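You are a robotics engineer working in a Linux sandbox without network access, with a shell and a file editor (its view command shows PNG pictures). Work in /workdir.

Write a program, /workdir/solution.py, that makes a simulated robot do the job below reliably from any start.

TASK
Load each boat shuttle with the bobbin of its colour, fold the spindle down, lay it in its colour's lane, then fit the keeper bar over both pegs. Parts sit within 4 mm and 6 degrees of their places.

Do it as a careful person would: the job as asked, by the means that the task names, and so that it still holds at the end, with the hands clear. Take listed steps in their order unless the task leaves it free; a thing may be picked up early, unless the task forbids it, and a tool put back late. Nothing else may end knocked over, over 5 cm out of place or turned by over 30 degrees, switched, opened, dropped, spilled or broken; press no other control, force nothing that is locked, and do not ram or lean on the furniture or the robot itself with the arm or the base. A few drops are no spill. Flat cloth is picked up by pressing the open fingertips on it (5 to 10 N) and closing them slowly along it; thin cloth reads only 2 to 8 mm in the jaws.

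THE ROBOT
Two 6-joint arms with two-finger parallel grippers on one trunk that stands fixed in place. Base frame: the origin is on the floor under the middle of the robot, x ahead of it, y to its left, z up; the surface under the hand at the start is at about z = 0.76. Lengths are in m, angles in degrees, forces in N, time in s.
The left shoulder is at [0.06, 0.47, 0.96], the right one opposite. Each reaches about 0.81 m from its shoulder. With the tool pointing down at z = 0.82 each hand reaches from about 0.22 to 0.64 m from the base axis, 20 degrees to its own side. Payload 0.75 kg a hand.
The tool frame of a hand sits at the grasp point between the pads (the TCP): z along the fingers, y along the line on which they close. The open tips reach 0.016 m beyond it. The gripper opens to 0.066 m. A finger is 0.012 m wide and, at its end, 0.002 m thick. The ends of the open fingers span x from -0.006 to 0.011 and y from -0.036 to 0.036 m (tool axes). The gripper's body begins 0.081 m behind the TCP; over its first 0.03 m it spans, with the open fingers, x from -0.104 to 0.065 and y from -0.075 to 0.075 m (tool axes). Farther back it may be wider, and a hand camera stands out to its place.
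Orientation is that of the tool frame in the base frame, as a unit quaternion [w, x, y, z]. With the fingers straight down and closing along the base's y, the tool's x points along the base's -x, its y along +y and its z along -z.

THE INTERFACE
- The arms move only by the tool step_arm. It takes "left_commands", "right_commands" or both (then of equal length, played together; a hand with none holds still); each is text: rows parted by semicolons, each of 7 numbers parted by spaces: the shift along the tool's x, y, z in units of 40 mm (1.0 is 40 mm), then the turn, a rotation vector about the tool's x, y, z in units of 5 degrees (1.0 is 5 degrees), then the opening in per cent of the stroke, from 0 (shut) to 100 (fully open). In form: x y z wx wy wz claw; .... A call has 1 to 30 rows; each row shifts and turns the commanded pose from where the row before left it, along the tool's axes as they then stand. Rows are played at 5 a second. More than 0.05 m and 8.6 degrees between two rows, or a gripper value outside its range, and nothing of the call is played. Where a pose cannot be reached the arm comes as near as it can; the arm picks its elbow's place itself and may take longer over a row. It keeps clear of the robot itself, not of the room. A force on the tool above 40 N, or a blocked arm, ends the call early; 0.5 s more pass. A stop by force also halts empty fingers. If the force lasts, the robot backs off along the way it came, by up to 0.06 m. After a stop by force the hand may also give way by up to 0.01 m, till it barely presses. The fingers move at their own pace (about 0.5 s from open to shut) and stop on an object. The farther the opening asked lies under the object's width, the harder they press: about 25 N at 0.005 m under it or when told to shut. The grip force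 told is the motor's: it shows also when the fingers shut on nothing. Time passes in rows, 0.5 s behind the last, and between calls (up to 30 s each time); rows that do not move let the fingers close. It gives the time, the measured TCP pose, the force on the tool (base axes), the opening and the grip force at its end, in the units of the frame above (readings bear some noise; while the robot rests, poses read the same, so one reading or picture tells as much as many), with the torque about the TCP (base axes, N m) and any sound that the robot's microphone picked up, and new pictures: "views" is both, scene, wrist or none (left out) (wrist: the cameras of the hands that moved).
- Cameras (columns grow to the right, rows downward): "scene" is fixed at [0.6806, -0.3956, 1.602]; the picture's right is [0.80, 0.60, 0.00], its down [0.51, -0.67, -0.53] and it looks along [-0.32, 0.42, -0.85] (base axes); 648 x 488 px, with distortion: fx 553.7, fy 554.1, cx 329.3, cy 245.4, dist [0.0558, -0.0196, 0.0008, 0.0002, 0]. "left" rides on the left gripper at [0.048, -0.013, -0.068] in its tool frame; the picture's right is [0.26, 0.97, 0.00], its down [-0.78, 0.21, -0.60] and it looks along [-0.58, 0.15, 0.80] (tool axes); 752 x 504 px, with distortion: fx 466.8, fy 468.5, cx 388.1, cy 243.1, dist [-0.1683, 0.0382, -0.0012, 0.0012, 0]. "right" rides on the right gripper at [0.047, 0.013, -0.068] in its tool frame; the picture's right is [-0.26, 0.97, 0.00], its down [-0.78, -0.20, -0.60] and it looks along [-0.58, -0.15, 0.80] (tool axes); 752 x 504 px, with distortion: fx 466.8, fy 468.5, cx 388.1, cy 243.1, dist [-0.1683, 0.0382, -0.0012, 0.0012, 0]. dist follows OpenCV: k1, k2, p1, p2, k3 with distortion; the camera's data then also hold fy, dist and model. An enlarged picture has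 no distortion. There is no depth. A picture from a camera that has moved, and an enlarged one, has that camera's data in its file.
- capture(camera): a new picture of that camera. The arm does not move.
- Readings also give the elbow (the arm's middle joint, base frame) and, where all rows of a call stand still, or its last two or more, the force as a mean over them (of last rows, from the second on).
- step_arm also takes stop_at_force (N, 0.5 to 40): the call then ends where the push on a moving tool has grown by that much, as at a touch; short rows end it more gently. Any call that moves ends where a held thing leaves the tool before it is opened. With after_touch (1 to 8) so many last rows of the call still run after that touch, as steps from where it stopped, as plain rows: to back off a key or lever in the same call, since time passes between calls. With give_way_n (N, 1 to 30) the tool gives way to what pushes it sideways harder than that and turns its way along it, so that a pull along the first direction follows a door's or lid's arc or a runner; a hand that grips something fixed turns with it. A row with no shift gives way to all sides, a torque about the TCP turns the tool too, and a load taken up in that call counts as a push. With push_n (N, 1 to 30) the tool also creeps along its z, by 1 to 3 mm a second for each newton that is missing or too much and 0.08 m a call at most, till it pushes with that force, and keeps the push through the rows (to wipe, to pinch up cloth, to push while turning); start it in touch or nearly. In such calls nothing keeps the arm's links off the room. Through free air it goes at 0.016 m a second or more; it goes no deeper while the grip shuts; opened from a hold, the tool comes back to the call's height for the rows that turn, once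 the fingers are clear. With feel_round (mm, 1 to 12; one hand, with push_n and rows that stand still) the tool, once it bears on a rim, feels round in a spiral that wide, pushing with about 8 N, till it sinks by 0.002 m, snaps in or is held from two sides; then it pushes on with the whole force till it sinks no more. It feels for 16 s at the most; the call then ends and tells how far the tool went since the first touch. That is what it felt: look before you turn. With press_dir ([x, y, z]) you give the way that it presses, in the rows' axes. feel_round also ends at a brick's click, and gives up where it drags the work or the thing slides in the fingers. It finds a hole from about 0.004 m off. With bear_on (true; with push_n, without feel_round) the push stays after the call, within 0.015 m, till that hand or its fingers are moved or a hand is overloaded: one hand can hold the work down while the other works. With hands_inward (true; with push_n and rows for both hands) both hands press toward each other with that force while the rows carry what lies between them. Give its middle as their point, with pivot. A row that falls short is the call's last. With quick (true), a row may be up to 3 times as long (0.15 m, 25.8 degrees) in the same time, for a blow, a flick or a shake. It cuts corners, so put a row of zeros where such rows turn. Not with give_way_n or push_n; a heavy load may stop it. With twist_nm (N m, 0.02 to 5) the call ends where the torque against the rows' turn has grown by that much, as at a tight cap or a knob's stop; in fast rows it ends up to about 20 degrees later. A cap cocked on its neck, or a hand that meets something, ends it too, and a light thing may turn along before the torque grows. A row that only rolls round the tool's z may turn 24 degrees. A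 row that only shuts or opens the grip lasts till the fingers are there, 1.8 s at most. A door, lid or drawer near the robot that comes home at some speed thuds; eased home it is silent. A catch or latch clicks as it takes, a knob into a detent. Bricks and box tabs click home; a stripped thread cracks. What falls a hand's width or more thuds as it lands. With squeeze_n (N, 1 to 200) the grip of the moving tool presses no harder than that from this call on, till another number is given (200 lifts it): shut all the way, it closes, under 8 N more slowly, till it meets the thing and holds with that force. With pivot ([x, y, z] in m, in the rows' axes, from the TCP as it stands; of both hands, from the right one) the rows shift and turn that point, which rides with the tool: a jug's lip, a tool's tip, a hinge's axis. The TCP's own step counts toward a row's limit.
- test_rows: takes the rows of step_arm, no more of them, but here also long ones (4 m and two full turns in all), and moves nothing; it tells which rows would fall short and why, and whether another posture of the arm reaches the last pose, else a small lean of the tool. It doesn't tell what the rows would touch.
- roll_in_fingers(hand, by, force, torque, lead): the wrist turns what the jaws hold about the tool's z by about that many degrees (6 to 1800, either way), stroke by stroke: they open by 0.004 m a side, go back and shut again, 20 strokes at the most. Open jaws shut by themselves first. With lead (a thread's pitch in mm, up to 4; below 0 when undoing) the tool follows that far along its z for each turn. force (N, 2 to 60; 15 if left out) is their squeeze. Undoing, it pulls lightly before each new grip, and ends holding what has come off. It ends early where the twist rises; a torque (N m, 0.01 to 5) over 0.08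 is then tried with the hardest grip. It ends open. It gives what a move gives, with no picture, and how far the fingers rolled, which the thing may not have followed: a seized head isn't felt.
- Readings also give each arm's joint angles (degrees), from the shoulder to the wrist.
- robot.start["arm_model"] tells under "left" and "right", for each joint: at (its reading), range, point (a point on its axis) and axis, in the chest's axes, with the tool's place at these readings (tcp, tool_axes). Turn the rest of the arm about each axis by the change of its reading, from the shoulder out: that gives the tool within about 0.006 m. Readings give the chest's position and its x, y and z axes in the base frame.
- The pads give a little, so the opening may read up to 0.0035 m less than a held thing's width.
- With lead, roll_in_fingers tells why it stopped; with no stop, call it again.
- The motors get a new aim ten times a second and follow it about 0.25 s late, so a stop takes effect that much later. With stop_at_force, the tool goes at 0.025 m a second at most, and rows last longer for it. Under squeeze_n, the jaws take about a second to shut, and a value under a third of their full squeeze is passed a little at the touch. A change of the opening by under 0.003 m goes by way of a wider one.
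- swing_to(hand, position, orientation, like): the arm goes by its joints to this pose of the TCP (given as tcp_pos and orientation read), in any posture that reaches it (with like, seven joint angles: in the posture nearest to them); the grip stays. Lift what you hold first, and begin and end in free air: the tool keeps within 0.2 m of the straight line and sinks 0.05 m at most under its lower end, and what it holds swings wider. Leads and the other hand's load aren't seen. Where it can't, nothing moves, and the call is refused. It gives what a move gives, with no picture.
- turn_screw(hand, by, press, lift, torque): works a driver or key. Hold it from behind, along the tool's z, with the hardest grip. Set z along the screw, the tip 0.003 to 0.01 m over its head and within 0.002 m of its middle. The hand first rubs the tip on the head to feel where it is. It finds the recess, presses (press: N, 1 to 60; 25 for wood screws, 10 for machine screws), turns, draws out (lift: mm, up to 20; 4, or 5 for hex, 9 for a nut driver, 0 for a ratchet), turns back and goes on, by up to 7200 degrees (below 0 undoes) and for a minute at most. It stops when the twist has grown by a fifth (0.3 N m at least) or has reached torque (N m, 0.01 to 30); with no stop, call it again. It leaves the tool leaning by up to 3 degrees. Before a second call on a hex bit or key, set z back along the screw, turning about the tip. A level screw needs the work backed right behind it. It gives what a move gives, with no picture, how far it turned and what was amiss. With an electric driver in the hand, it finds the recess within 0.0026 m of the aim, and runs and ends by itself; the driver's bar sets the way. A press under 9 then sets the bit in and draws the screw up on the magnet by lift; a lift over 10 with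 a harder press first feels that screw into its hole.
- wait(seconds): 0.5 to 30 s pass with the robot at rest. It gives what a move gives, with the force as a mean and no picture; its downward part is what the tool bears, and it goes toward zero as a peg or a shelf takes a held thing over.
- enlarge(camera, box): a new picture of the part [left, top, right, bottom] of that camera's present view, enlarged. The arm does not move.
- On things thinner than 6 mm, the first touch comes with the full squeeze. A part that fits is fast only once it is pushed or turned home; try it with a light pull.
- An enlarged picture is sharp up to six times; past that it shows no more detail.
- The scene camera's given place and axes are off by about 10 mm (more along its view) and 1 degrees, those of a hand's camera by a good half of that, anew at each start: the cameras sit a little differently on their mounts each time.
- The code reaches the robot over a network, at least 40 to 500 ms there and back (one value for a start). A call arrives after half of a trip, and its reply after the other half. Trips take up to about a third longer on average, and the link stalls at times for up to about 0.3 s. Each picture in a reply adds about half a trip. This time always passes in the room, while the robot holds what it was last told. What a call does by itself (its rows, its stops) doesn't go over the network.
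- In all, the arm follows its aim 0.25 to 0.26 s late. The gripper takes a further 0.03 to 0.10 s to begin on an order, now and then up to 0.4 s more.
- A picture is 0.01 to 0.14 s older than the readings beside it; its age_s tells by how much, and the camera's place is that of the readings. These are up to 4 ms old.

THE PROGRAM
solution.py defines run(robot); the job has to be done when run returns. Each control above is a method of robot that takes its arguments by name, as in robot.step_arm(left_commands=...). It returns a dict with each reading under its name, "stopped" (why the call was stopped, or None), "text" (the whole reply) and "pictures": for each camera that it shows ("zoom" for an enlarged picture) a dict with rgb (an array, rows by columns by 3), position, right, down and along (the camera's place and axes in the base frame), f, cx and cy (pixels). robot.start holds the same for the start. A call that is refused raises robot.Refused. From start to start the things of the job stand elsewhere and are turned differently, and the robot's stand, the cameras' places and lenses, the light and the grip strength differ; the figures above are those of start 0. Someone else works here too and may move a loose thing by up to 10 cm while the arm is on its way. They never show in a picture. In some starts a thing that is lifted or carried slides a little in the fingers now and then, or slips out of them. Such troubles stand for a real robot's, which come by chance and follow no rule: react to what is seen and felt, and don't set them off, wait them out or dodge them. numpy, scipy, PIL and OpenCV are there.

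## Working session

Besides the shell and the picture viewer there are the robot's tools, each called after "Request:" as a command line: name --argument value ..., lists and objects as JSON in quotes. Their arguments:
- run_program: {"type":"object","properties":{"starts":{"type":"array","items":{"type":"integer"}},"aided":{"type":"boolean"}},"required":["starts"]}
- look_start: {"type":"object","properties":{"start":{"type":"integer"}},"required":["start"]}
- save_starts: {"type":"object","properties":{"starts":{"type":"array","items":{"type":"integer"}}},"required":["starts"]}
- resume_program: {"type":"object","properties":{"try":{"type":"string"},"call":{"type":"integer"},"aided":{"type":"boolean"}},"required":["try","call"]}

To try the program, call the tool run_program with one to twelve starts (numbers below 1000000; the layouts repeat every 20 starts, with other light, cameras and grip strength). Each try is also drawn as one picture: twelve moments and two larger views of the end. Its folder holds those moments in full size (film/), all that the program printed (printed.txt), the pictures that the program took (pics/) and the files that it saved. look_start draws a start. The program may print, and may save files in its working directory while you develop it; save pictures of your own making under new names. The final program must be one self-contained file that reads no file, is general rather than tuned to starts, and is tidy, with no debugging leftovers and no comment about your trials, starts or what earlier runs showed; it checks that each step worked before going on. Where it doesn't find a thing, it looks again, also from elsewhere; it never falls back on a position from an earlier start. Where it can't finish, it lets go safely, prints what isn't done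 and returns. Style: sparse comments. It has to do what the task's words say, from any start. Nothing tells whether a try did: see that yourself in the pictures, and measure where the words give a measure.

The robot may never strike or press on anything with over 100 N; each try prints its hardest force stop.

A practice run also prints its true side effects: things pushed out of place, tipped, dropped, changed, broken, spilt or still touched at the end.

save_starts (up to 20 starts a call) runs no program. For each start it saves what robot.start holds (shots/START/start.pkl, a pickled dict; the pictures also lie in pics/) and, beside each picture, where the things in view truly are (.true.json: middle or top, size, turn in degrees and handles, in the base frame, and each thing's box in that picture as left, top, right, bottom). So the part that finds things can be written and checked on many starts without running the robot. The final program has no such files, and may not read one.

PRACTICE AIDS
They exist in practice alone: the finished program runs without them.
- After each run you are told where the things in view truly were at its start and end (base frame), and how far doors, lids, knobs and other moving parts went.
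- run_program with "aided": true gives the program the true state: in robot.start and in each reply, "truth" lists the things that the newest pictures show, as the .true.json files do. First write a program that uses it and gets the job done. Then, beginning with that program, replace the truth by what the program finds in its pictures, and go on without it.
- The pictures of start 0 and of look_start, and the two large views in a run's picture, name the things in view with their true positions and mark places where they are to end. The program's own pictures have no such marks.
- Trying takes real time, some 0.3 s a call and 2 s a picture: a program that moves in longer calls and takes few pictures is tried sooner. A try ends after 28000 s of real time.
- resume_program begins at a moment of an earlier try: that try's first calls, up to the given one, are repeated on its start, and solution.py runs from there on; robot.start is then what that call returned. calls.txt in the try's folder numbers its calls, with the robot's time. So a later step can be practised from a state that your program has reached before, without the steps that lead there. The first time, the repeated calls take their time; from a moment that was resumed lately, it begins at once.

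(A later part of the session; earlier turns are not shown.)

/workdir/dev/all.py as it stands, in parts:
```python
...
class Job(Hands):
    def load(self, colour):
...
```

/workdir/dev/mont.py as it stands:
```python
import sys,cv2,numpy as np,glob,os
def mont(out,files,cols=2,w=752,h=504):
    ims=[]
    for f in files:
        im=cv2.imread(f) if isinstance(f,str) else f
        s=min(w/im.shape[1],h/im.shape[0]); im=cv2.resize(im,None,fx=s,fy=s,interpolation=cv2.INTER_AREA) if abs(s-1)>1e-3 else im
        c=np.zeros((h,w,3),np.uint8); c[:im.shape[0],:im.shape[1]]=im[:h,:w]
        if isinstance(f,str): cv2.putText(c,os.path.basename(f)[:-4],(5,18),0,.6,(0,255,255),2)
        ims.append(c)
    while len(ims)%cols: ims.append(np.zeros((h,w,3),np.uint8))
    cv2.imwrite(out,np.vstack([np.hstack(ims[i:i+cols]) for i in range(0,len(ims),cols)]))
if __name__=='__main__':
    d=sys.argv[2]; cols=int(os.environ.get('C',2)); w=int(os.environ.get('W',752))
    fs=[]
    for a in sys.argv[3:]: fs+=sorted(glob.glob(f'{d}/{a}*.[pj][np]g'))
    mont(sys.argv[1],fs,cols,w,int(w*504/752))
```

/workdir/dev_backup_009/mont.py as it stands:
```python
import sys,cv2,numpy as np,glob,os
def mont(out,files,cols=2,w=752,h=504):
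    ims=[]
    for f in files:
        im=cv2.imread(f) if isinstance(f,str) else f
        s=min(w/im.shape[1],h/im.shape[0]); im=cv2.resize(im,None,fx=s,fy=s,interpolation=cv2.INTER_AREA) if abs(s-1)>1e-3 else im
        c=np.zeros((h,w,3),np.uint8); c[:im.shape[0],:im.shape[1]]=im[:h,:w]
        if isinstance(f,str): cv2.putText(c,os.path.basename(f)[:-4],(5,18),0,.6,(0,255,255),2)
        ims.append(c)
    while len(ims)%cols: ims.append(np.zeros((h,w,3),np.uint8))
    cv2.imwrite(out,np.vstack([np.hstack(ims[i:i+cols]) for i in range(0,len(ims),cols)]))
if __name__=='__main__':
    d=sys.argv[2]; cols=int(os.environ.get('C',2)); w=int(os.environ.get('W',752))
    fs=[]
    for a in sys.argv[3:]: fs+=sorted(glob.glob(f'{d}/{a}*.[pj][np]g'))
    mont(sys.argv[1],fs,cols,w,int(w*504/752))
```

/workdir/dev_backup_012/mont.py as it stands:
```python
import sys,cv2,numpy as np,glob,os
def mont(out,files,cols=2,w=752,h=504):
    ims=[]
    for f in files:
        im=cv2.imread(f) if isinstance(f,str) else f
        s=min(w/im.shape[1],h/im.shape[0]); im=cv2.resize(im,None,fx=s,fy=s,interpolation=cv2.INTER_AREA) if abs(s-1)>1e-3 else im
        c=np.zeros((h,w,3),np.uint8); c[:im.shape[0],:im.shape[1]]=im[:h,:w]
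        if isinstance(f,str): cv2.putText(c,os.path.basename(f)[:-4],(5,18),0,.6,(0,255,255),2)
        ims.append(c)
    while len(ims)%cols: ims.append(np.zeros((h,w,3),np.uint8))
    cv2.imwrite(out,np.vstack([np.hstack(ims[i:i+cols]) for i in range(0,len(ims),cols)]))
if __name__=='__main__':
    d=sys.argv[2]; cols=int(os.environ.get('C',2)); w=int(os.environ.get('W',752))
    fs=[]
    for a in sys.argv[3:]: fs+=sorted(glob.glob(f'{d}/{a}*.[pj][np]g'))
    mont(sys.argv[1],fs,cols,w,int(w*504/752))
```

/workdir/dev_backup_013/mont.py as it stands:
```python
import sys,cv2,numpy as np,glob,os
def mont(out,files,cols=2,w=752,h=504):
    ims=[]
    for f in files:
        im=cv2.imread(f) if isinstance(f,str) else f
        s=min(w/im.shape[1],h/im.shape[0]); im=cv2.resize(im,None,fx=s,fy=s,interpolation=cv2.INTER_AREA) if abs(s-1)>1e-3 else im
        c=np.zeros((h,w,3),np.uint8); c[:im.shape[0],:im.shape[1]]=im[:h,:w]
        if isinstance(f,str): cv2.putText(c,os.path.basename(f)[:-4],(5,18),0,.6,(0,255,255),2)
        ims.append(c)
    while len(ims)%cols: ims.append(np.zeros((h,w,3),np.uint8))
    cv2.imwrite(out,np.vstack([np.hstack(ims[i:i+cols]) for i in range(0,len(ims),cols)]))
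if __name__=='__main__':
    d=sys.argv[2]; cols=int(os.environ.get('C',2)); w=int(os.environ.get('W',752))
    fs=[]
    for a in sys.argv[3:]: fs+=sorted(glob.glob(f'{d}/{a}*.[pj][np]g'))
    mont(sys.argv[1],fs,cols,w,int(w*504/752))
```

Request:
run_program --starts '[57,41,42,43,45,46,47,49,50,51]' --aided true

```text
start 57: the program ran to its end; ended at 428 s after 250 calls; force stops 0; side effects: none; picture: runs/015_start57/film.png
truly, at the start (base frame, m): shuttle rack middle [0.439, 0.078, 0.789], turned -93.0 degrees; purple boat shuttle middle [0.472, 0.294, 0.773], turned 176.0 degrees; purple weft bobbin middle [0.53, -0.118, 0.814], turned -96.0 degrees; yellow boat shuttle middle [0.569, 0.407, 0.773], turned 14.0 degrees; yellow weft bobbin middle [0.411, -0.105, 0.814], turned -96.0 degrees; teal boat shuttle middle [0.454, 0.228, 0.773], turned -180.0 degrees; teal weft bobbin middle [0.47, -0.112, 0.814], turned -96.0 degrees; keeper bar middle [0.439, -0.197, 0.767], turned 8.0 degrees; peg board middle [0.47, -0.112, 0.778], turned -96.0 degrees; teal shuttle spindle middle [0.506, 0.228, 0.805], turned to 90.0 degrees (shut 0.0, open 90.0); purple shuttle spindle middle [0.524, 0.291, 0.805], turned to 90.0 degrees (shut 0.0, open 90.0)
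truly, at the end (base frame, m): shuttle rack middle [0.439, 0.078, 0.789], turned -93.0 degrees; purple boat shuttle middle [0.44, 0.134, 0.783], turned 177.0 degrees; purple weft bobbin middle [0.439, 0.134, 0.785], turned -93.0 degrees; yellow boat shuttle middle [0.44, 0.079, 0.783], turned -2.0 degrees; yellow weft bobbin middle [0.442, 0.079, 0.785], turned 88.0 degrees; teal boat shuttle middle [0.454, 0.228, 0.773], turned -180.0 degrees; teal weft bobbin middle [0.561, 0.016, 0.771], turned 1.0 degrees; keeper bar middle [0.439, -0.197, 0.767], turned 8.0 degrees; teal shuttle spindle middle [0.506, 0.228, 0.805], turned to 90.0 degrees (shut 0.0, open 90.0)
truly, parts that move: teal shuttle spindle turns from 0 (shut) to 90 (open) degrees: 90 at the start, 90 to 90 on the way, 90 at the end; purple shuttle spindle turns from 0 (shut) to 90 (open) degrees: 90 at the start, -0 to 90 on the way, -0 at the end; yellow shuttle spindle turns from 0 (shut) to 90 (open) degrees: 90 at the start, -0 to 90 on the way, -0 at the end; yarn scale tare button slides from 0 (shut) to 2 (open) mm: -0 at the start, -0 to -0 on the way, -0 at the end
Setback: the teal bobbin slipped out of the fingers
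Setback: the right hand finds no grasp on the teal bobbin
Setback: the right hand finds no grasp on the teal bobbin
Setback: the right hand finds no grasp on the teal bobbin
Setback: the right hand finds no grasp on the teal bobbin
Setback: the right hand finds no grasp on the teal bobbin
Not done: load the teal shuttle; fit the keeper bar

start 41: the program ran to its end; ended at 787 s after 428 calls; force stops 0; side effects: none; picture: runs/015_start41/film.png
truly, at the start (base frame, m): shuttle rack middle [0.434, 0.131, 0.791], turned 175.0 degrees; purple boat shuttle middle [0.375, 0.341, 0.773], turned -176.0 degrees; purple weft bobbin middle [0.476, -0.106, 0.814], turned -98.0 degrees; yellow boat shuttle middle [0.385, 0.409, 0.773], turned -176.0 degrees; yellow weft bobbin middle [0.357, -0.091, 0.814], turned -98.0 degrees; teal boat shuttle middle [0.408, 0.28, 0.773], turned 180.0 degrees; teal weft bobbin middle [0.416, -0.099, 0.814], turned -98.0 degrees; keeper bar middle [0.389, -0.205, 0.767], turned 20.0 degrees; teal shuttle spindle middle [0.46, 0.28, 0.805], turned to 90.0 degrees (shut 0.0, open 90.0); purple shuttle spindle middle [0.426, 0.345, 0.805], turned to 90.0 degrees (shut 0.0, open 90.0); yellow shuttle spindle middle [0.437, 0.412, 0.805], turned to 90.0 degrees (shut 0.0, open 90.0); yarn scale tare button middle [0.594, 0.205, 0.781], slid to -0.0 (shut 0.0, open 0.002); peg board middle [0.416, -0.099, 0.778], turned -98.0 degrees; yarn scale middle [0.68, 0.26, 0.771], turned -90.0 degrees
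truly, at the end (base frame, m): shuttle rack middle [0.433, 0.132, 0.791], turned 175.0 degrees; purple boat shuttle middle [0.488, 0.128, 0.785], turned 85.0 degrees; purple weft bobbin middle [0.489, 0.129, 0.787], turned -5.0 degrees; yellow boat shuttle middle [0.432, 0.132, 0.784], turned 85.0 degrees; yellow weft bobbin middle [0.432, 0.134, 0.786], turned 175.0 degrees; teal boat shuttle middle [0.376, 0.138, 0.784], turned 85.0 degrees; teal weft bobbin middle [0.377, 0.14, 0.786], turned -5.0 degrees; keeper bar middle [0.381, 0.173, 0.804], turned 100.0 degrees; teal shuttle spindle middle [0.374, 0.115, 0.787], turned to -0.0 degrees (shut 0.0, open 90.0); yellow shuttle spindle middle [0.43, 0.11, 0.787], turned to -0.0 degrees (shut 0.0, open 90.0); purple shuttle spindle middle [0.486, 0.105, 0.788], turned to -0.0 degrees (shut 0.0, open 90.0); peg board middle [0.411, -0.093, 0.778], turned -98.0 degrees; yarn scale tare button middle [0.594, 0.205, 0.781], slid to -0.0 (shut 0.0, open 0.002); taut yarn hank middle [0.626, -0.55, 0.813], turned -90.0 degrees; yarn scale middle [0.68, 0.26, 0.771], turned -90.0 degrees
truly, parts that move: teal shuttle spindle turns from 0 (shut) to 90 (open) degrees: 90 at the start, -0 to 90 on the way, -0 at the end; purple shuttle spindle turns from 0 (shut) to 90 (open) degrees: 90 at the start, -0 to 90 on the way, -0 at the end; yellow shuttle spindle turns from 0 (shut) to 90 (open) degrees: 90 at the start, -0 to 90 on the way, -0 at the end; yarn scale tare button slides from 0 (shut) to 2 (open) mm: -0 at the start, -0 to -0 on the way, -0 at the end
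Setback: the left arm cannot reach
Setback: the bar slipped out of the fingers
Setback: the bar does not slide over the pegs
Setback: the bar does not slide over the pegs
Setback: the bar does not slide over the pegs
Setback: the bar does not slide over the pegs
Not done: fit the keeper bar

start 42: the program ran to its end; ended at 559 s after 322 calls; force stops 0; side effects: none; picture: runs/015_start42/film.png
truly, at the start (base frame, m): shuttle rack middle [0.448, 0.117, 0.789], turned -87.0 degrees; purple boat shuttle middle [0.453, 0.339, 0.773], turned 179.0 degrees; purple weft bobbin middle [0.494, -0.078, 0.814], turned -101.0 degrees; yellow boat shuttle middle [0.482, 0.427, 0.773], turned -179.0 degrees; yellow weft bobbin middle [0.376, -0.055, 0.814], turned -101.0 degrees; teal boat shuttle middle [0.429, 0.277, 0.773], turned -180.0 degrees; teal weft bobbin middle [0.435, -0.066, 0.814], turned -101.0 degrees; keeper bar middle [0.46, -0.235, 0.767], turned -50.0 degrees; peg board middle [0.435, -0.066, 0.778], turned -101.0 degrees; teal shuttle spindle middle [0.481, 0.277, 0.805], turned to 90.0 degrees (shut 0.0, open 90.0); purple shuttle spindle middle [0.505, 0.338, 0.805], turned to 90.0 degrees (shut 0.0, open 90.0); yellow shuttle spindle middle [0.534, 0.427, 0.805], turned to 90.0 degrees (shut 0.0, open 90.0); yarn scale tare button middle [0.644, 0.205, 0.781], slid to -0.0 (shut 0.0, open 0.002)
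truly, at the end (base frame, m): shuttle rack middle [0.448, 0.117, 0.789], turned -87.0 degrees; purple boat shuttle middle [0.444, 0.172, 0.783], turned -177.0 degrees; purple weft bobbin middle [0.442, 0.172, 0.785], turned 175.0 degrees; yellow boat shuttle middle [0.447, 0.116, 0.783], turned -177.0 degrees; yellow weft bobbin middle [0.445, 0.116, 0.785], turned -87.0 degrees; teal boat shuttle middle [0.45, 0.06, 0.783], turned -177.0 degrees; teal weft bobbin middle [0.448, 0.06, 0.785], turned 139.0 degrees; keeper bar middle [0.449, 0.117, 0.806], turned 93.0 degrees
truly, parts that move: teal shuttle spindle turns from 0 (shut) to 90 (open) degrees: 90 at the start, -0 to 90 on the way, -0 at the end; purple shuttle spindle turns from 0 (shut) to 90 (open) degrees: 90 at the start, -0 to 90 on the way, -0 at the end; yellow shuttle spindle turns from 0 (shut) to 90 (open) degrees: 90 at the start, -0 to 90 on the way, -0 at the end; yarn scale tare button slides from 0 (shut) to 2 (open) mm: -0 at the start, -0 to -0 on the way, -0 at the end
Setback: the bar slipped out of the fingers
All three shuttles are loaded and laid, and the bar is fitted.

start 43: the program ran to its end; ended at 1184 s after 467 calls; force stops 5, the hardest at 40 N; side effects: none; picture: runs/015_start43/film.png
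truly, at the start (base frame, m): shuttle rack middle [0.402, 0.108, 0.789], turned 92.0 degrees; purple boat shuttle middle [0.382, 0.342, 0.773], turned 180.0 degrees; purple weft bobbin middle [0.444, -0.071, 0.814], turned -85.0 degrees; yellow boat shuttle middle [0.382, 0.43, 0.773], turned -178.0 degrees; yellow weft bobbin middle [0.325, -0.081, 0.814], turned -85.0 degrees; teal boat shuttle middle [0.396, 0.268, 0.773], turned 173.0 degrees; teal weft bobbin middle [0.385, -0.076, 0.814], turned -85.0 degrees; keeper bar middle [0.441, -0.238, 0.767], turned 129.0 degrees; peg board middle [0.385, -0.076, 0.778], turned -85.0 degrees; teal shuttle spindle middle [0.448, 0.261, 0.805], turned to 90.0 degrees (shut 0.0, open 90.0); purple shuttle spindle middle [0.434, 0.342, 0.805], turned to 90.0 degrees (shut 0.0, open 90.0); yarn scale tare button middle [0.594, 0.205, 0.781], slid to -0.0 (shut 0.0, open 0.002)
truly, at the end (base frame, m): shuttle rack middle [0.402, 0.108, 0.789], turned 92.0 degrees; purple boat shuttle middle [0.402, 0.052, 0.783], turned -178.0 degrees; purple weft bobbin middle [0.4, 0.051, 0.785], turned 92.0 degrees; yellow boat shuttle middle [0.436, 0.348, 0.773], turned -169.0 degrees; yellow weft bobbin middle [0.433, 0.348, 0.775], turned 101.0 degrees; teal boat shuttle middle [0.399, 0.163, 0.783], turned -178.0 degrees; teal weft bobbin middle [0.397, 0.163, 0.785], turned -88.0 degrees; keeper bar middle [0.441, -0.238, 0.767], turned 129.0 degrees; yellow shuttle spindle middle [0.458, 0.353, 0.776], turned to -0.0 degrees (shut 0.0, open 90.0); teal shuttle spindle middle [0.422, 0.164, 0.786], turned to -0.0 degrees (shut 0.0, open 90.0)
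truly, parts that move: teal shuttle spindle turns from 0 (shut) to 90 (open) degrees: 90 at the start, -0 to 90 on the way, -0 at the end; purple shuttle spindle turns from 0 (shut) to 90 (open) degrees: 90 at the start, -0 to 90 on the way, -0 at the end; yarn scale tare button slides from 0 (shut) to 2 (open) mm: -0 at the start, -0 to -0 on the way, -0 at the end; yellow shuttle spindle turns from 0 (shut) to 90 (open) degrees: 90 at the start, -0 to 90 on the way, -0 at the end
Setback: the yellow shuttle slipped out of the fingers
Setback: the yellow shuttle is not where it was
Setback: the fingers did not get round the yellow shuttle
Setback: the right arm stopped: stopped in row 4 (right hand): the force on the tool passed its limit at 40 N (the readings are from after the stop); the commanded pose is now the measured one
Setback: the right arm stopped: stopped in row 4 (right hand): the force on the tool passed its limit at 40 N (the readings are from after the stop); the commanded pose is now the measured one
Setback: the right arm stopped: stopped in row 3 (right hand): the force on the tool passed its limit at 40 N (the readings are from after the stop); the commanded pose is now the measured one
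Setback: the right arm stopped: stopped in row 3 (right hand): the force on the tool passed its limit at 40 N (the readings are from after the stop); the commanded pose is now the measured one
Setback: the yellow shuttle is not where it was
Setback: the yellow shuttle is not where it was
Setback: the fingers did not get round the yellow shuttle
Setback: the fingers did not get round the yellow shuttle
Setback: the right arm stopped: stopped in row 6 (right hand): the force on the tool passed its limit at 40 N (the readings are from after the stop); the commanded pose is now the measured one
Setback: the fingers missed the yellow shuttle
Setback: the yellow shuttle is not where it was
Not done: load the yellow shuttle; fit the keeper bar

start 45: the program ran to its end; ended at 549 s after 312 calls; force stops 0; side effects: none; picture: runs/015_start45/film.png
truly, at the start (base frame, m): shuttle rack middle [0.358, 0.115, 0.789], turned -90.0 degrees; purple boat shuttle middle [0.343, 0.351, 0.773], turned 177.0 degrees; purple weft bobbin middle [0.422, -0.047, 0.814], turned -74.0 degrees; yellow boat shuttle middle [0.386, 0.427, 0.773], turned 3.0 degrees; yellow weft bobbin middle [0.306, -0.079, 0.814], turned -74.0 degrees; teal boat shuttle middle [0.35, 0.273, 0.773], turned -173.0 degrees; teal weft bobbin middle [0.364, -0.063, 0.814], turned -74.0 degrees; keeper bar middle [0.352, -0.212, 0.767], turned 143.0 degrees; peg board middle [0.364, -0.063, 0.778], turned -74.0 degrees; teal shuttle spindle middle [0.402, 0.28, 0.805], turned to 90.0 degrees (shut 0.0, open 90.0); purple shuttle spindle middle [0.395, 0.348, 0.805], turned to 90.0 degrees (shut 0.0, open 90.0); yarn scale tare button middle [0.544, 0.205, 0.781], slid to -0.0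 (shut 0.0, open 0.002); yellow shuttle spindle middle [0.334, 0.424, 0.805], turned to 90.0 degrees (shut 0.0, open 90.0); yarn scale middle [0.63, 0.26, 0.771], turned -90.0 degrees
truly, at the end (base frame, m): shuttle rack middle [0.329, 0.123, 0.789], turned -90.0 degrees; purple boat shuttle middle [0.328, 0.18, 0.783], turned -180.0 degrees; purple weft bobbin middle [0.326, 0.18, 0.785], turned -91.0 degrees; yellow boat shuttle middle [0.328, 0.123, 0.783], turned 0.0 degrees; yellow weft bobbin middle [0.33, 0.123, 0.785], turned 90.0 degrees; teal boat shuttle middle [0.329, 0.066, 0.783], turned -180.0 degrees; teal weft bobbin middle [0.327, 0.066, 0.785], turned -90.0 degrees; keeper bar middle [0.329, 0.123, 0.806], turned -90.0 degrees; taut yarn hank middle [0.576, -0.55, 0.813], turned -90.0 degrees; purple shuttle spindle middle [0.351, 0.18, 0.786], turned to -0.0 degrees (shut 0.0, open 90.0); yellow shuttle spindle middle [0.305, 0.123, 0.786], turned to -0.0 degrees (shut 0.0, open 90.0)
truly, parts that move: teal shuttle spindle turns from 0 (shut) to 90 (open) degrees: 90 at the start, -0 to 90 on the way, -0 at the end; purple shuttle spindle turns from 0 (shut) to 90 (open) degrees: 90 at the start, -0 to 90 on the way, -0 at the end; yarn scale tare button slides from 0 (shut) to 2 (open) mm: -0 at the start, -0 to -0 on the way, -0 at the end; yellow shuttle spindle turns from 0 (shut) to 90 (open) degrees: 90 at the start, -0 to 90 on the way, -0 at the end
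Setback: the purple shuttle slipped out of the fingers
All three shuttles are loaded and laid, and the bar is fitted.

start 46: the program ran to its end; ended at 645 s after 312 calls; force stops 0; side effects: none; picture: runs/015_start46/film.png
truly, at the start (base frame, m): shuttle rack middle [0.362, 0.083, 0.789], turned 178.0 degrees; purple boat shuttle middle [0.324, 0.301, 0.773], turned 175.0 degrees; purple weft bobbin middle [0.432, -0.092, 0.814], turned -87.0 degrees; yellow boat shuttle middle [0.354, 0.38, 0.773], turned 177.0 degrees; yellow weft bobbin middle [0.312, -0.098, 0.814], turned -87.0 degrees; teal boat shuttle middle [0.358, 0.23, 0.773], turned 180.0 degrees; teal weft bobbin middle [0.372, -0.095, 0.814], turned -87.0 degrees; keeper bar middle [0.376, -0.277, 0.767], turned -38.0 degrees; peg board middle [0.372, -0.095, 0.778], turned -87.0 degrees; teal shuttle spindle middle [0.41, 0.23, 0.805], turned to 90.0 degrees (shut 0.0, open 90.0); purple shuttle spindle middle [0.376, 0.296, 0.805], turned to 90.0 degrees (shut 0.0, open 90.0); yellow shuttle spindle middle [0.406, 0.378, 0.805], turned to 90.0 degrees (shut 0.0, open 90.0); yarn scale tare button middle [0.544, 0.155, 0.781], slid to -0.0 (shut 0.0, open 0.002); yarn scale middle [0.63, 0.21, 0.771], turned -90.0 degrees
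truly, at the end (base frame, m): shuttle rack middle [0.359, 0.086, 0.789], turned 177.0 degrees; purple boat shuttle middle [0.415, 0.082, 0.783], turned 87.0 degrees; purple weft bobbin middle [0.415, 0.084, 0.785], turned 177.0 degrees; yellow boat shuttle middle [0.358, 0.085, 0.783], turned 87.0 degrees; yellow weft bobbin middle [0.358, 0.087, 0.785], turned 177.0 degrees; teal boat shuttle middle [0.304, 0.087, 0.783], turned 87.0 degrees; teal weft bobbin middle [0.304, 0.089, 0.785], turned 177.0 degrees; keeper bar middle [0.359, 0.085, 0.806], turned 177.0 degrees; taut yarn hank middle [0.576, -0.6, 0.813], turned -90.0 degrees
truly, parts that move: teal shuttle spindle turns from 0 (shut) to 90 (open) degrees: 90 at the start, -0 to 90 on the way, -0 at the end; purple shuttle spindle turns from 0 (shut) to 90 (open) degrees: 90 at the start, -0 to 90 on the way, -0 at the end; yellow shuttle spindle turns from 0 (shut) to 90 (open) degrees: 90 at the start, -0 to 90 on the way, -0 at the end; yarn scale tare button slides from 0 (shut) to 2 (open) mm: -0 at the start, -0 to -0 on the way, -0 at the end
Setback: the yellow shuttle slipped out of the fingers
All three shuttles are loaded and laid, and the bar is fitted.

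start 47: the program ran to its end; ended at 525 s after 328 calls; force stops 0; side effects: none; picture: runs/015_start47/film.png
truly, at the start (base frame, m): shuttle rack middle [0.403, 0.133, 0.789], turned -91.0 degrees; purple boat shuttle middle [0.408, 0.346, 0.773], turned 180.0 degrees; purple weft bobbin middle [0.444, -0.06, 0.814], turned -89.0 degrees; yellow boat shuttle middle [0.365, 0.418, 0.773], turned 8.0 degrees; yellow weft bobbin middle [0.324, -0.062, 0.814], turned -89.0 degrees; teal boat shuttle middle [0.397, 0.287, 0.773], turned 176.0 degrees; teal weft bobbin middle [0.384, -0.061, 0.814], turned -89.0 degrees; keeper bar middle [0.457, -0.216, 0.768], turned -152.0 degrees; peg board middle [0.384, -0.061, 0.778], turned -89.0 degrees; teal shuttle spindle middle [0.449, 0.283, 0.805], turned to 90.0 degrees (shut 0.0, open 90.0); purple shuttle spindle middle [0.46, 0.346, 0.805], turned to 90.0 degrees (shut 0.0, open 90.0); yellow shuttle spindle middle [0.313, 0.411, 0.805], turned to 90.0 degrees (shut 0.0, open 90.0); yarn scale tare button middle [0.591, 0.213, 0.781], slid to -0.0 (shut 0.0, open 0.002)
truly, at the end (base frame, m): shuttle rack middle [0.403, 0.132, 0.789], turned -91.0 degrees; purple boat shuttle middle [0.405, 0.187, 0.783], turned 179.0 degrees; purple weft bobbin middle [0.403, 0.187, 0.785], turned 177.0 degrees; yellow boat shuttle middle [0.403, 0.132, 0.783], turned -1.0 degrees; yellow weft bobbin middle [0.405, 0.132, 0.785], turned -91.0 degrees; teal boat shuttle middle [0.401, 0.075, 0.783], turned 179.0 degrees; teal weft bobbin middle [0.399, 0.075, 0.785], turned -91.0 degrees; keeper bar middle [0.402, 0.133, 0.806], turned 89.0 degrees; purple shuttle spindle middle [0.428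, 0.187, 0.786], turned to -0.0 degrees (shut 0.0, open 90.0); taut yarn hank middle [0.626, -0.55, 0.813], turned -90.0 degrees; yellow shuttle spindle middle [0.38, 0.133, 0.786], turned to -0.0 degrees (shut 0.0, open 90.0)
truly, parts that move: teal shuttle spindle turns from 0 (shut) to 90 (open) degrees: 90 at the start, -0 to 90 on the way, -0 at the end; purple shuttle spindle turns from 0 (shut) to 90 (open) degrees: 90 at the start, -0 to 90 on the way, -0 at the end; yellow shuttle spindle turns from 0 (shut) to 90 (open) degrees: 90 at the start, -0 to 90 on the way, -0 at the end; yarn scale tare button slides from 0 (shut) to 2 (open) mm: -0 at the start, -0 to -0 on the way, -0 at the end
Setback: the teal bobbin slipped out of the fingers
All three shuttles are loaded and laid, and the bar is fitted.

start 49: the program ran to its end; ended at 534 s after 301 calls; force stops 0; side effects: none; picture: runs/015_start49/film.png
truly, at the start (base frame, m): shuttle rack middle [0.411, 0.104, 0.789], turned -90.0 degrees; purple boat shuttle middle [0.404, 0.346, 0.773], turned -175.0 degrees; purple weft bobbin middle [0.482, -0.052, 0.814], turned -75.0 degrees; yellow boat shuttle middle [0.406, 0.421, 0.773], turned 178.0 degrees; yellow weft bobbin middle [0.366, -0.082, 0.814], turned -75.0 degrees; teal boat shuttle middle [0.396, 0.271, 0.773], turned -170.0 degrees; teal weft bobbin middle [0.424, -0.067, 0.814], turned -75.0 degrees; keeper bar middle [0.385, -0.23, 0.767], turned -23.0 degrees; peg board middle [0.424, -0.067, 0.778], turned -75.0 degrees; teal shuttle spindle middle [0.447, 0.28, 0.805], turned to 90.0 degrees (shut 0.0, open 90.0); purple shuttle spindle middle [0.455, 0.35, 0.805], turned to 90.0 degrees (shut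 0.0, open 90.0); yellow shuttle spindle middle [0.458, 0.419, 0.805], turned to 90.0 degrees (shut 0.0, open 90.0); yarn scale tare button middle [0.594, 0.205, 0.781], slid to -0.0 (shut 0.0, open 0.002)
truly, at the end (base frame, m): shuttle rack middle [0.411, 0.104, 0.789], turned -90.0 degrees; purple boat shuttle middle [0.41, 0.16, 0.783], turned 180.0 degrees; purple weft bobbin middle [0.408, 0.161, 0.785], turned -90.0 degrees; yellow boat shuttle middle [0.41, 0.104, 0.783], turned 180.0 degrees; yellow weft bobbin middle [0.408, 0.104, 0.785], turned -90.0 degrees; teal boat shuttle middle [0.409, 0.048, 0.783], turned -180.0 degrees; teal weft bobbin middle [0.407, 0.048, 0.785], turned -90.0 degrees; keeper bar middle [0.411, 0.105, 0.806], turned -90.0 degrees; taut yarn hank middle [0.626, -0.55, 0.813], turned -90.0 degrees; purple shuttle spindle middle [0.433, 0.16, 0.786], turned to -0.0 degrees (shut 0.0, open 90.0)
truly, parts that move: teal shuttle spindle turns from 0 (shut) to 90 (open) degrees: 90 at the start, -0 to 90 on the way, -0 at the end; purple shuttle spindle turns from 0 (shut) to 90 (open) degrees: 90 at the start, -0 to 90 on the way, -0 at the end; yellow shuttle spindle turns from 0 (shut) to 90 (open) degrees: 90 at the start, -0 to 90 on the way, -0 at the end; yarn scale tare button slides from 0 (shut) to 2 (open) mm: -0 at the start, -0 to -0 on the way, -0 at the end
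Setback: the bar slipped out of the fingers
All three shuttles are loaded and laid, and the bar is fitted.

start 50: the program ran to its end; ended at 777 s after 454 calls; force stops 0; side effects: none; picture: runs/015_start50/film.png
truly, at the start (base frame, m): shuttle rack middle [0.453, 0.175, 0.789], turned -87.0 degrees; purple boat shuttle middle [0.47, 0.398, 0.773], turned -175.0 degrees; purple weft bobbin middle [0.484, -0.005, 0.814], turned -95.0 degrees; yellow boat shuttle middle [0.483, 0.48, 0.773], turned 6.0 degrees; yellow weft bobbin middle [0.364, 0.005, 0.814], turned -95.0 degrees; teal boat shuttle middle [0.458, 0.33, 0.773], turned 180.0 degrees; teal weft bobbin middle [0.424, 0.0, 0.814], turned -95.0 degrees; keeper bar middle [0.449, -0.16, 0.767], turned 28.0 degrees; peg board middle [0.424, 0.0, 0.778], turned -95.0 degrees; teal shuttle spindle middle [0.51, 0.33, 0.805], turned to 90.0 degrees (shut 0.0, open 90.0); purple shuttle spindle middle [0.522, 0.402, 0.805], turned to 90.0 degrees (shut 0.0, open 90.0); yellow shuttle spindle middle [0.431, 0.474, 0.805], turned to 90.0 degrees (shut 0.0, open 90.0); yarn scale tare button middle [0.644, 0.255, 0.781], slid to -0.0 (shut 0.0, open 0.002)
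truly, at the end (base frame, m): shuttle rack middle [0.423, 0.17, 0.789], turned -87.0 degrees; purple boat shuttle middle [0.42, 0.225, 0.783], turned -177.0 degrees; purple weft bobbin middle [0.418, 0.225, 0.785], turned -87.0 degrees; yellow boat shuttle middle [0.424, 0.17, 0.783], turned 3.0 degrees; yellow weft bobbin middle [0.427, 0.17, 0.785], turned -87.0 degrees; teal boat shuttle middle [0.474, 0.389, 0.773], turned 1.0 degrees; teal weft bobbin middle [0.479, 0.389, 0.775], turned 91.0 degrees; keeper bar middle [0.449, -0.16, 0.767], turned 28.0 degrees; teal shuttle spindle middle [0.451, 0.389, 0.776], turned to -0.0 degrees (shut 0.0, open 90.0); purple shuttle spindle middle [0.443, 0.226, 0.786], turned to -0.0 degrees (shut 0.0, open 90.0); yellow shuttle spindle middle [0.402, 0.169, 0.786], turned to -0.0 degrees (shut 0.0, open 90.0)
truly, parts that move: teal shuttle spindle turns from 0 (shut) to 90 (open) degrees: 90 at the start, -0 to 90 on the way, -0 at the end; purple shuttle spindle turns from 0 (shut) to 90 (open) degrees: 90 at the start, -0 to 90 on the way, -0 at the end; yellow shuttle spindle turns from 0 (shut) to 90 (open) degrees: 90 at the start, -0 to 90 on the way, -0 at the end; yarn scale tare button slides from 0 (shut) to 2 (open) mm: -0 at the start, -0 to -0 on the way, -0 at the end
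Setback: the purple bobbin does not slide on
Setback: the teal shuttle slipped out of the fingers
Setback: there is no room to set the teal shuttle down
Setback: there is no room to set the teal shuttle down
Setback: there is no room to set the teal shuttle down
Setback: there is no room to set the teal shuttle down
Setback: there is no room to set the teal shuttle down
Setback: the right hand finds no grasp on the teal bobbin
Setback: the right hand finds no grasp on the teal bobbin
Setback: the right hand finds no grasp on the teal bobbin
Setback: the right hand finds no grasp on the teal bobbin
Setback: the right hand finds no grasp on the teal bobbin
Not done: load the teal shuttle; fit the keeper bar

start 51: the program ran to its end; ended at 433 s after 251 calls; force stops 0; side effects: none; picture: runs/015_start51/film.png
truly, at the start (base frame, m): shuttle rack middle [0.393, 0.165, 0.789], turned -89.0 degrees; purple boat shuttle middle [0.388, 0.401, 0.773], turned 176.0 degrees; purple weft bobbin middle [0.49, -0.01, 0.814], turned -87.0 degrees; yellow boat shuttle middle [0.456, 0.477, 0.773], turned 177.0 degrees; yellow weft bobbin middle [0.371, -0.017, 0.814], turned -87.0 degrees; teal boat shuttle middle [0.421, 0.323, 0.773], turned 178.0 degrees; teal weft bobbin middle [0.431, -0.013, 0.814], turned -87.0 degrees; keeper bar middle [0.31, -0.092, 0.767], turned -95.0 degrees; teal shuttle spindle middle [0.473, 0.321, 0.805], turned to 90.0 degrees (shut 0.0, open 90.0); purple shuttle spindle middle [0.44, 0.397, 0.805], turned to 90.0 degrees (shut 0.0, open 90.0); yarn scale tare button middle [0.594, 0.255, 0.781], slid to -0.0 (shut 0.0, open 0.002); peg board middle [0.431, -0.013, 0.778], turned -87.0 degrees; yellow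 shuttle spindle middle [0.508, 0.474, 0.805], turned to 90.0 degrees (shut 0.0, open 90.0); yarn scale middle [0.68, 0.31, 0.771], turned -90.0 degrees
truly, at the end (base frame, m): shuttle rack middle [0.393, 0.165, 0.789], turned -89.0 degrees; purple boat shuttle middle [0.39, 0.221, 0.783], turned -178.0 degrees; purple weft bobbin middle [0.388, 0.221, 0.785], turned -89.0 degrees; yellow boat shuttle middle [0.392, 0.164, 0.783], turned -179.0 degrees; yellow weft bobbin middle [0.39, 0.163, 0.785], turned -89.0 degrees; teal boat shuttle middle [0.421, 0.323, 0.773], turned 178.0 degrees; teal weft bobbin middle [0.562, 0.183, 0.773], turned -85.0 degrees; keeper bar middle [0.31, -0.092, 0.767], turned -95.0 degrees; teal shuttle spindle middle [0.473, 0.321, 0.805], turned to 90.0 degrees (shut 0.0, open 90.0); purple shuttle spindle middle [0.413, 0.221, 0.786], turned to -0.0 degrees (shut 0.0, open 90.0); yellow shuttle spindle middle [0.415, 0.164, 0.786], turned to -0.0 degrees (shut 0.0, open 90.0); taut yarn hank middle [0.626, -0.5, 0.813], turned -90.0 degrees
truly, parts that move: teal shuttle spindle turns from 0 (shut) to 90 (open) degrees: 90 at the start, 90 to 90 on the way, 90 at the end; purple shuttle spindle turns from 0 (shut) to 90 (open) degrees: 90 at the start, -0 to 90 on the way, -0 at the end; yarn scale tare button slides from 0 (shut) to 2 (open) mm: -0 at the start, -0 to -0 on the way, -0 at the end; yellow shuttle spindle turns from 0 (shut) to 90 (open) degrees: 90 at the start, -0 to 90 on the way, -0 at the end
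Setback: the teal bobbin slipped out of the fingers
Setback: the right hand finds no grasp on the teal bobbin
Setback: the right hand finds no grasp on the teal bobbin
Setback: the right hand finds no grasp on the teal bobbin
Setback: the right hand finds no grasp on the teal bobbin
Setback: the right hand finds no grasp on the teal bobbin
Not done: load the teal shuttle; fit the keeper bar
```

```bash
cd /workdir && awk '/LET GO/{f=1} f' runs/015_start43/log.txt | sed -E 's/(ra|(ye|te|pu)bo|tesh|push|ba)\[[^]]*\] ?//g' | grep -vE 'pic [a-z]+ *$' | cut -c1-150 | head -64
```

```text
277   584 LET GO Shuttle [0.43 0.34 0.87]
278   585 TEXT heard: thud
280   590   pic scene MISS:yesh
281   592   pic left  hid:ra MISS:yesh
281   592 SETBACK lay the yellow shuttle slipped out of the fingers
281   592 recover
284   600 OVERTURNED yellow shuttle 2
284   600   pic scene yesh[59/78 x17NEW!90!72!41 11.1mm 9.2d] hid:yebo MISS:ba
284   600 lay yellow
286   600 OVERTURNED yellow shuttle 1
286   600   pic scene yesh[62/78 x32NEW!193!134!69 18.9mm 7.7d]
286   600 turn_up yellow shuttle
286   600 pick right yellow shuttle yellow shuttle
288   617   pic scene  MISS:yesh
289   623   pic right  MISS:yesh
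289   623 SETBACK pick the yellow shuttle is not where it was
289   623 recover
292   632 OVERTURNED yellow shuttle 2
292   632   pic scene yesh[54/75 x1NEW 6.8mm 5.0d] hid:yebo MISS:ba
292   632 lay yellow
294   632 OVERTURNED yellow shuttle 1
294   632   pic scene yesh[56/69 x2NEW 3.5mm 0.7d]
294   632 turn_up yellow shuttle
294   632 pick right yellow shuttle yellow shuttle
296   649   pic scene yesh[53/77 x24 1.3mm 1.1d]
297   655   pic right  hid:yesh
299   660   pic right  hid:yesh
299   660 SETBACK pick the fingers did not get round the yellow shuttle
299   660 recover
301   664 STOPPED stopped in row 4 (right hand): the force on the tool passed its limit at 40 N (the readings are from after the stop); the commanded 
301   664 SETBACK recover the right arm stopped: stopped in row 4 (right hand): the force on the tool passed its limit at 40 N (the readings are from 
301   664 recover
303   669 STOPPED stopped in row 4 (right hand): the force on the tool passed its limit at 40 N (the readings are from after the stop); the commanded 
303   669 SETBACK recover the right arm stopped: stopped in row 4 (right hand): the force on the tool passed its limit at 40 N (the readings are from 
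303   669 lay yellow
305   669   pic scene  MISS:yesh
306   677 STOPPED stopped in row 3 (right hand): the force on the tool passed its limit at 40 N (the readings are from after the stop); the commanded 
306   677 SETBACK lay the right arm stopped: stopped in row 3 (right hand): the force on the tool passed its limit at 40 N (the readings are from afte
306   677 recover
308   680 STOPPED stopped in row 3 (right hand): the force on the tool passed its limit at 40 N (the readings are from after the stop); the commanded 
308   680 SETBACK recover the right arm stopped: stopped in row 3 (right hand): the force on the tool passed its limit at 40 N (the readings are from 
308   680 recover
310   684 OVERTURNED yellow shuttle 1
310   684   pic scene yesh[73/78 x18NEW!69!60!40 6.0mm 9.1d] hid:yebo MISS:ba
310   684 lay yellow
312   684   pic scene yesh[59/74 x27 86.9mm 2.1d]
312   684 turn_up yellow shuttle
312   684 pick right yellow shuttle yellow shuttle
319   713   pic right  hid:ra
322   722   pic right rej:hid:ra
324   729   pic scene yesh[68/78 x3 1.4mm 0.2d]
325   732   pic right  hid:yesh
327   736   pic scene yesh[66/78 x5 2.2mm 0.2d]
328   740   pic right yesh[62/78 x4 4.3mm 0.4d]
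330   746   pic scene yesh[74/78 x3 1.4mm 0.3d]
331   749   pic right  hid:yesh
333   752   pic scene  MISS:yesh
334   758   pic right  MISS:yesh
334   758 SETBACK pick the yellow shuttle is not where it was
334   758 recover
337   766   pic scene yesh[76/78 x4 1.6mm 0.3d] hid:yebo MISS:ba
337   766 lay yellow
339   766   pic scene  MISS:yesh
340   766   pic scene yesh[76/78 x4 1.6mm 0.3d]
```

```bash
cd /workdir && C=3 W=620 python3 dev/mont.py v/a.png runs/015_start43/ov 284 286 294 297 299 310; python3 - <<'EOF'
import pickle
rec=pickle.load(open('/workdir/runs/015_start43/rec.pkl','rb'))
for n in (284,299,310,340):
    print(n,[(t['centre'],t.get('yaw'),t.get('size')) for t in rec[n][2].get('truth') or [] if 'yellow boat' in t['name']])
EOF
```

```text
284 [([0.436, 0.348, 0.773], -169.0, [0.19, 0.036, 0.026])]
299 [([0.436, 0.348, 0.773], -169.0, [0.19, 0.036, 0.026])]
310 [([0.436, 0.348, 0.773], -169.0, [0.19, 0.036, 0.026])]
340 [([0.436, 0.348, 0.773], -169.0, [0.19, 0.036, 0.026])]
```

View /workdir/v/a.png

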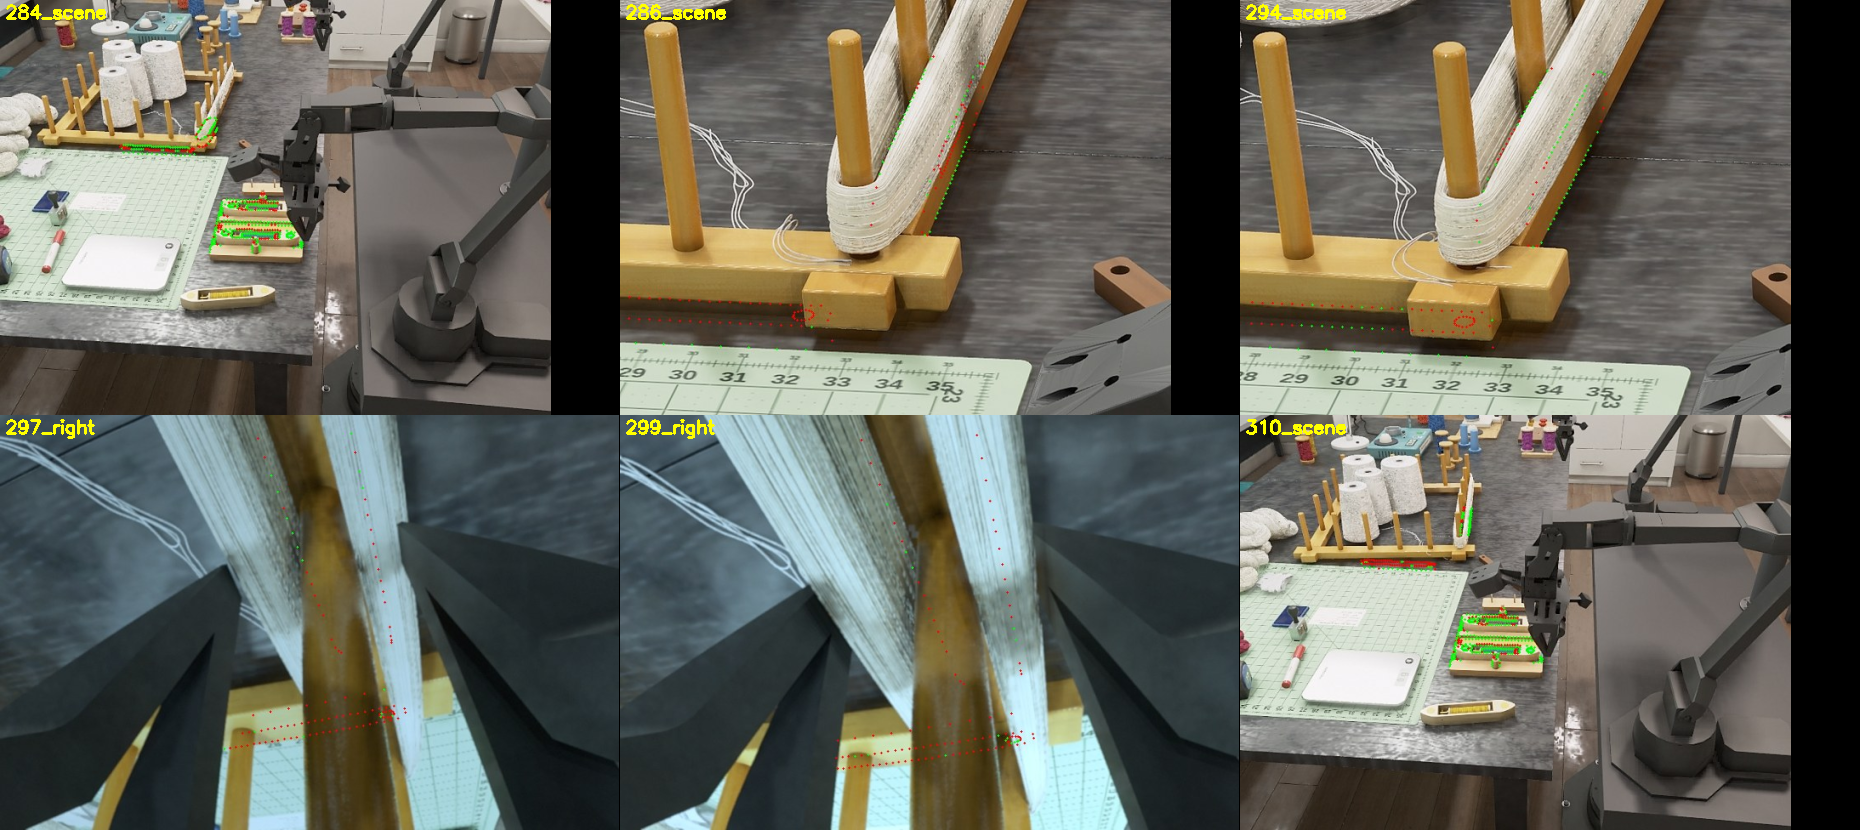

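```bash
cd /workdir && grep -E ' ba\[|:ba' runs/015_start43/log.txt | sed -E 's/(ra|(ye|te|pu)bo|tesh|push|yesh)\[[^]]*\] ?//g' | cut -c1-90 | head -14; echo; for d in runs/01[345]_*; do echo -n "$(basename $d): "; grep -oE 'ba\[[0-9]+/[0-9]+ x[0-9]+NEW' $d/log.txt | head -3 | sed 's/ba\[//; s/ x.*//' | tr '\n' ' '; done | tr '\n' ' '; echo;  awk '/LET GO/{f=1} f' runs/015_start50/log.txt | sed -E 's/(ra|(ye|pu)bo|yesh|push|ba)\[[^]]*\] ?//g' | grep -vE 'pic [a-z]+ *$' | cut -c1-150 | head -30
```

```text
  3     7   pic scene hid:ra hid:yebo hid:tebo hid:pubo hid:ba
  5     7   pic scene  hid:ra hid:yebo hid:tebo hid:pubo hid:ba
  6     7   pic scene MISS:yebo MISS:tebo MISS:pubo MISS:ba
  7     7   pic scene  MISS:yebo MISS:tebo MISS:pubo MISS:ba
  8     7   pic scene  MISS:yebo MISS:tebo MISS:pubo MISS:ba
  9     7   pic scene  MISS:yebo MISS:tebo MISS:pubo MISS:ba
 10     7   pic scene  MISS:yebo MISS:tebo MISS:pubo MISS:ba
 11     7   pic scene  MISS:yebo MISS:tebo MISS:pubo MISS:ba
 12     7   pic scene ba[88/110 x21NEW 3.9mm 3.6d] MISS:yebo MISS:tebo MISS:pubo
284   600   pic scene hid:yebo MISS:ba
292   632   pic scene hid:yebo MISS:ba
310   684   pic scene hid:yebo MISS:ba
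337   766   pic scene hid:yebo MISS:ba
346   795   pic scene hid:yebo MISS:ba

013_start13: 122/136 91/104 013_start22: 65/101 013_start28: 121/121 117/119 013_start29: 120/128 013_start30: 120/136 92/113 135/136 013_start31: 109/122 013_start32: 97/113 013_start34: 109/121 013_start35: 111/135 013_start36: 127/136 013_start37: 76/101 013_start4: 123/136 014_start19: 117/136 014_start28: 121/121 014_start32: 100/113 014_start37: 67/84 74/102 81/102 014_start38: 129/136 014_start39: 118/135 014_start4: 122/136 014_start40: 132/135 015_start41: 119/122 117/130 015_start42: 80/102 115/133 015_start43: 88/110 97/136 015_start45: 114/120 015_start46: 124/135 015_start47: 121/136 015_start49: 122/136 121/136 015_start50: 135/136 015_start51: 114/136 015_start57: 87/121 
198   304 LET GO Shuttle [0.51 0.27 0.89]
201   308   pic scene hid:tesh
202   310   pic left hid:tesh
202   310 SETBACK lay the teal shuttle slipped out of the fingers
202   310 recover
205   316 OVERTURNED teal shuttle 1
205   316   pic scene tesh[74/78 x1NEW 1.2mm 2.6d] hid:tebo
205   316 lay teal
207   316   pic scene tesh[47/51 x12 2.9mm 0.1d]
207   316 turn_up teal shuttle
207   316 pick left teal shuttle teal shuttle
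209   325   pic scene tesh[25/31 x1 3.5mm 2.2d]
210   327   pic left tesh[48/60 x22 3.9mm 0.9d]
212   330   pic left  MISS:tesh
215   336   settle 3 [ 0.97 -0.2  -2.01]
216   337   grip (0,) -> 25.3 27.1 tilt 1 q [11. 35. 90.  2. 57. 12.]
218   340   pic left  MISS:tesh
218   340 set_down left teal shuttle
221   354   pic scene  MISS:tesh
222   355   pic left  MISS:tesh
225   359   grip (35,) -> 35.3 0.7 tilt 46 q [ -4.  37. 102.  57.  62. 135.]
229   369 OVERTURNED teal shuttle 2
229   369   pic scene tesh[57/59 x2NEW 5.9mm 1.6d] 
229   369 turn_up teal shuttle
229   369 pick left teal shuttle teal shuttle
231   377   pic scene tesh[68/69 x6 0.5mm 0.4d]
232   378   pic left tesh[41/44 x4 1.4mm 0.5d]
234   381   pic left tesh[45/46 x1 0.3mm 0.1d]
237   384   settle 3 [ 0.01 -0.46 -0.55]
238   386   grip (0,) -> 35.0 27.3 tilt 11 q [ 17.  25. 110.  -4.  36.  18.]
```

```bash
cd /workdir && awk '/LET GO/{f=1} f' runs/015_start50/log.txt | sed -E 's/(ra|(ye|pu)bo|yesh|push|ba)\[[^]]*\] ?//g' | grep -vE 'pic [a-z]+ *$' | cut -c1-150 | sed -n 31,62p;  C=4 W=470 python3 dev/mont.py v/a.png runs/015_start50/ov 207 210 218 221 222 229 232 240
```

```text
240   388   pic left  hid:tesh
240   388 set_down left teal shuttle
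240   388 SETBACK set_down there is no room to set the teal shuttle down
240   388 recover
243   395   pic scene tesh[51/60 x1 2.2mm 0.8d] hid:tebo
243   395 lay teal
244   395 turn_up teal shuttle
244   395 set_down left teal shuttle
244   395 SETBACK set_down there is no room to set the teal shuttle down
244   395 recover
245   395   pic scene tesh[45/56 x9 1.3mm 0.9d] hid:tebo
245   395 lay teal
246   395 turn_up teal shuttle
246   395 set_down left teal shuttle
246   395 SETBACK set_down there is no room to set the teal shuttle down
246   395 recover
247   395   pic scene tesh[45/56 x4 0.9mm 0.9d] hid:tebo
247   395 lay teal
248   395 turn_up teal shuttle
248   395 set_down left teal shuttle
248   395 SETBACK set_down there is no room to set the teal shuttle down
248   395 recover
249   395   pic scene tesh[43/56 x2 0.7mm 0.8d] hid:tebo
249   395 lay teal
250   395 turn_up teal shuttle
250   395 set_down left teal shuttle
250   395 SETBACK set_down there is no room to set the teal shuttle down
250   395 recover
251   395   pic scene tesh[44/56 x2 0.6mm 0.7d] hid:tebo
251   395 set_down left teal shuttle
253   408   pic scene tesh[54/54 x7 1.3mm 0.6d]
254   410   pic left  hid:tesh
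```

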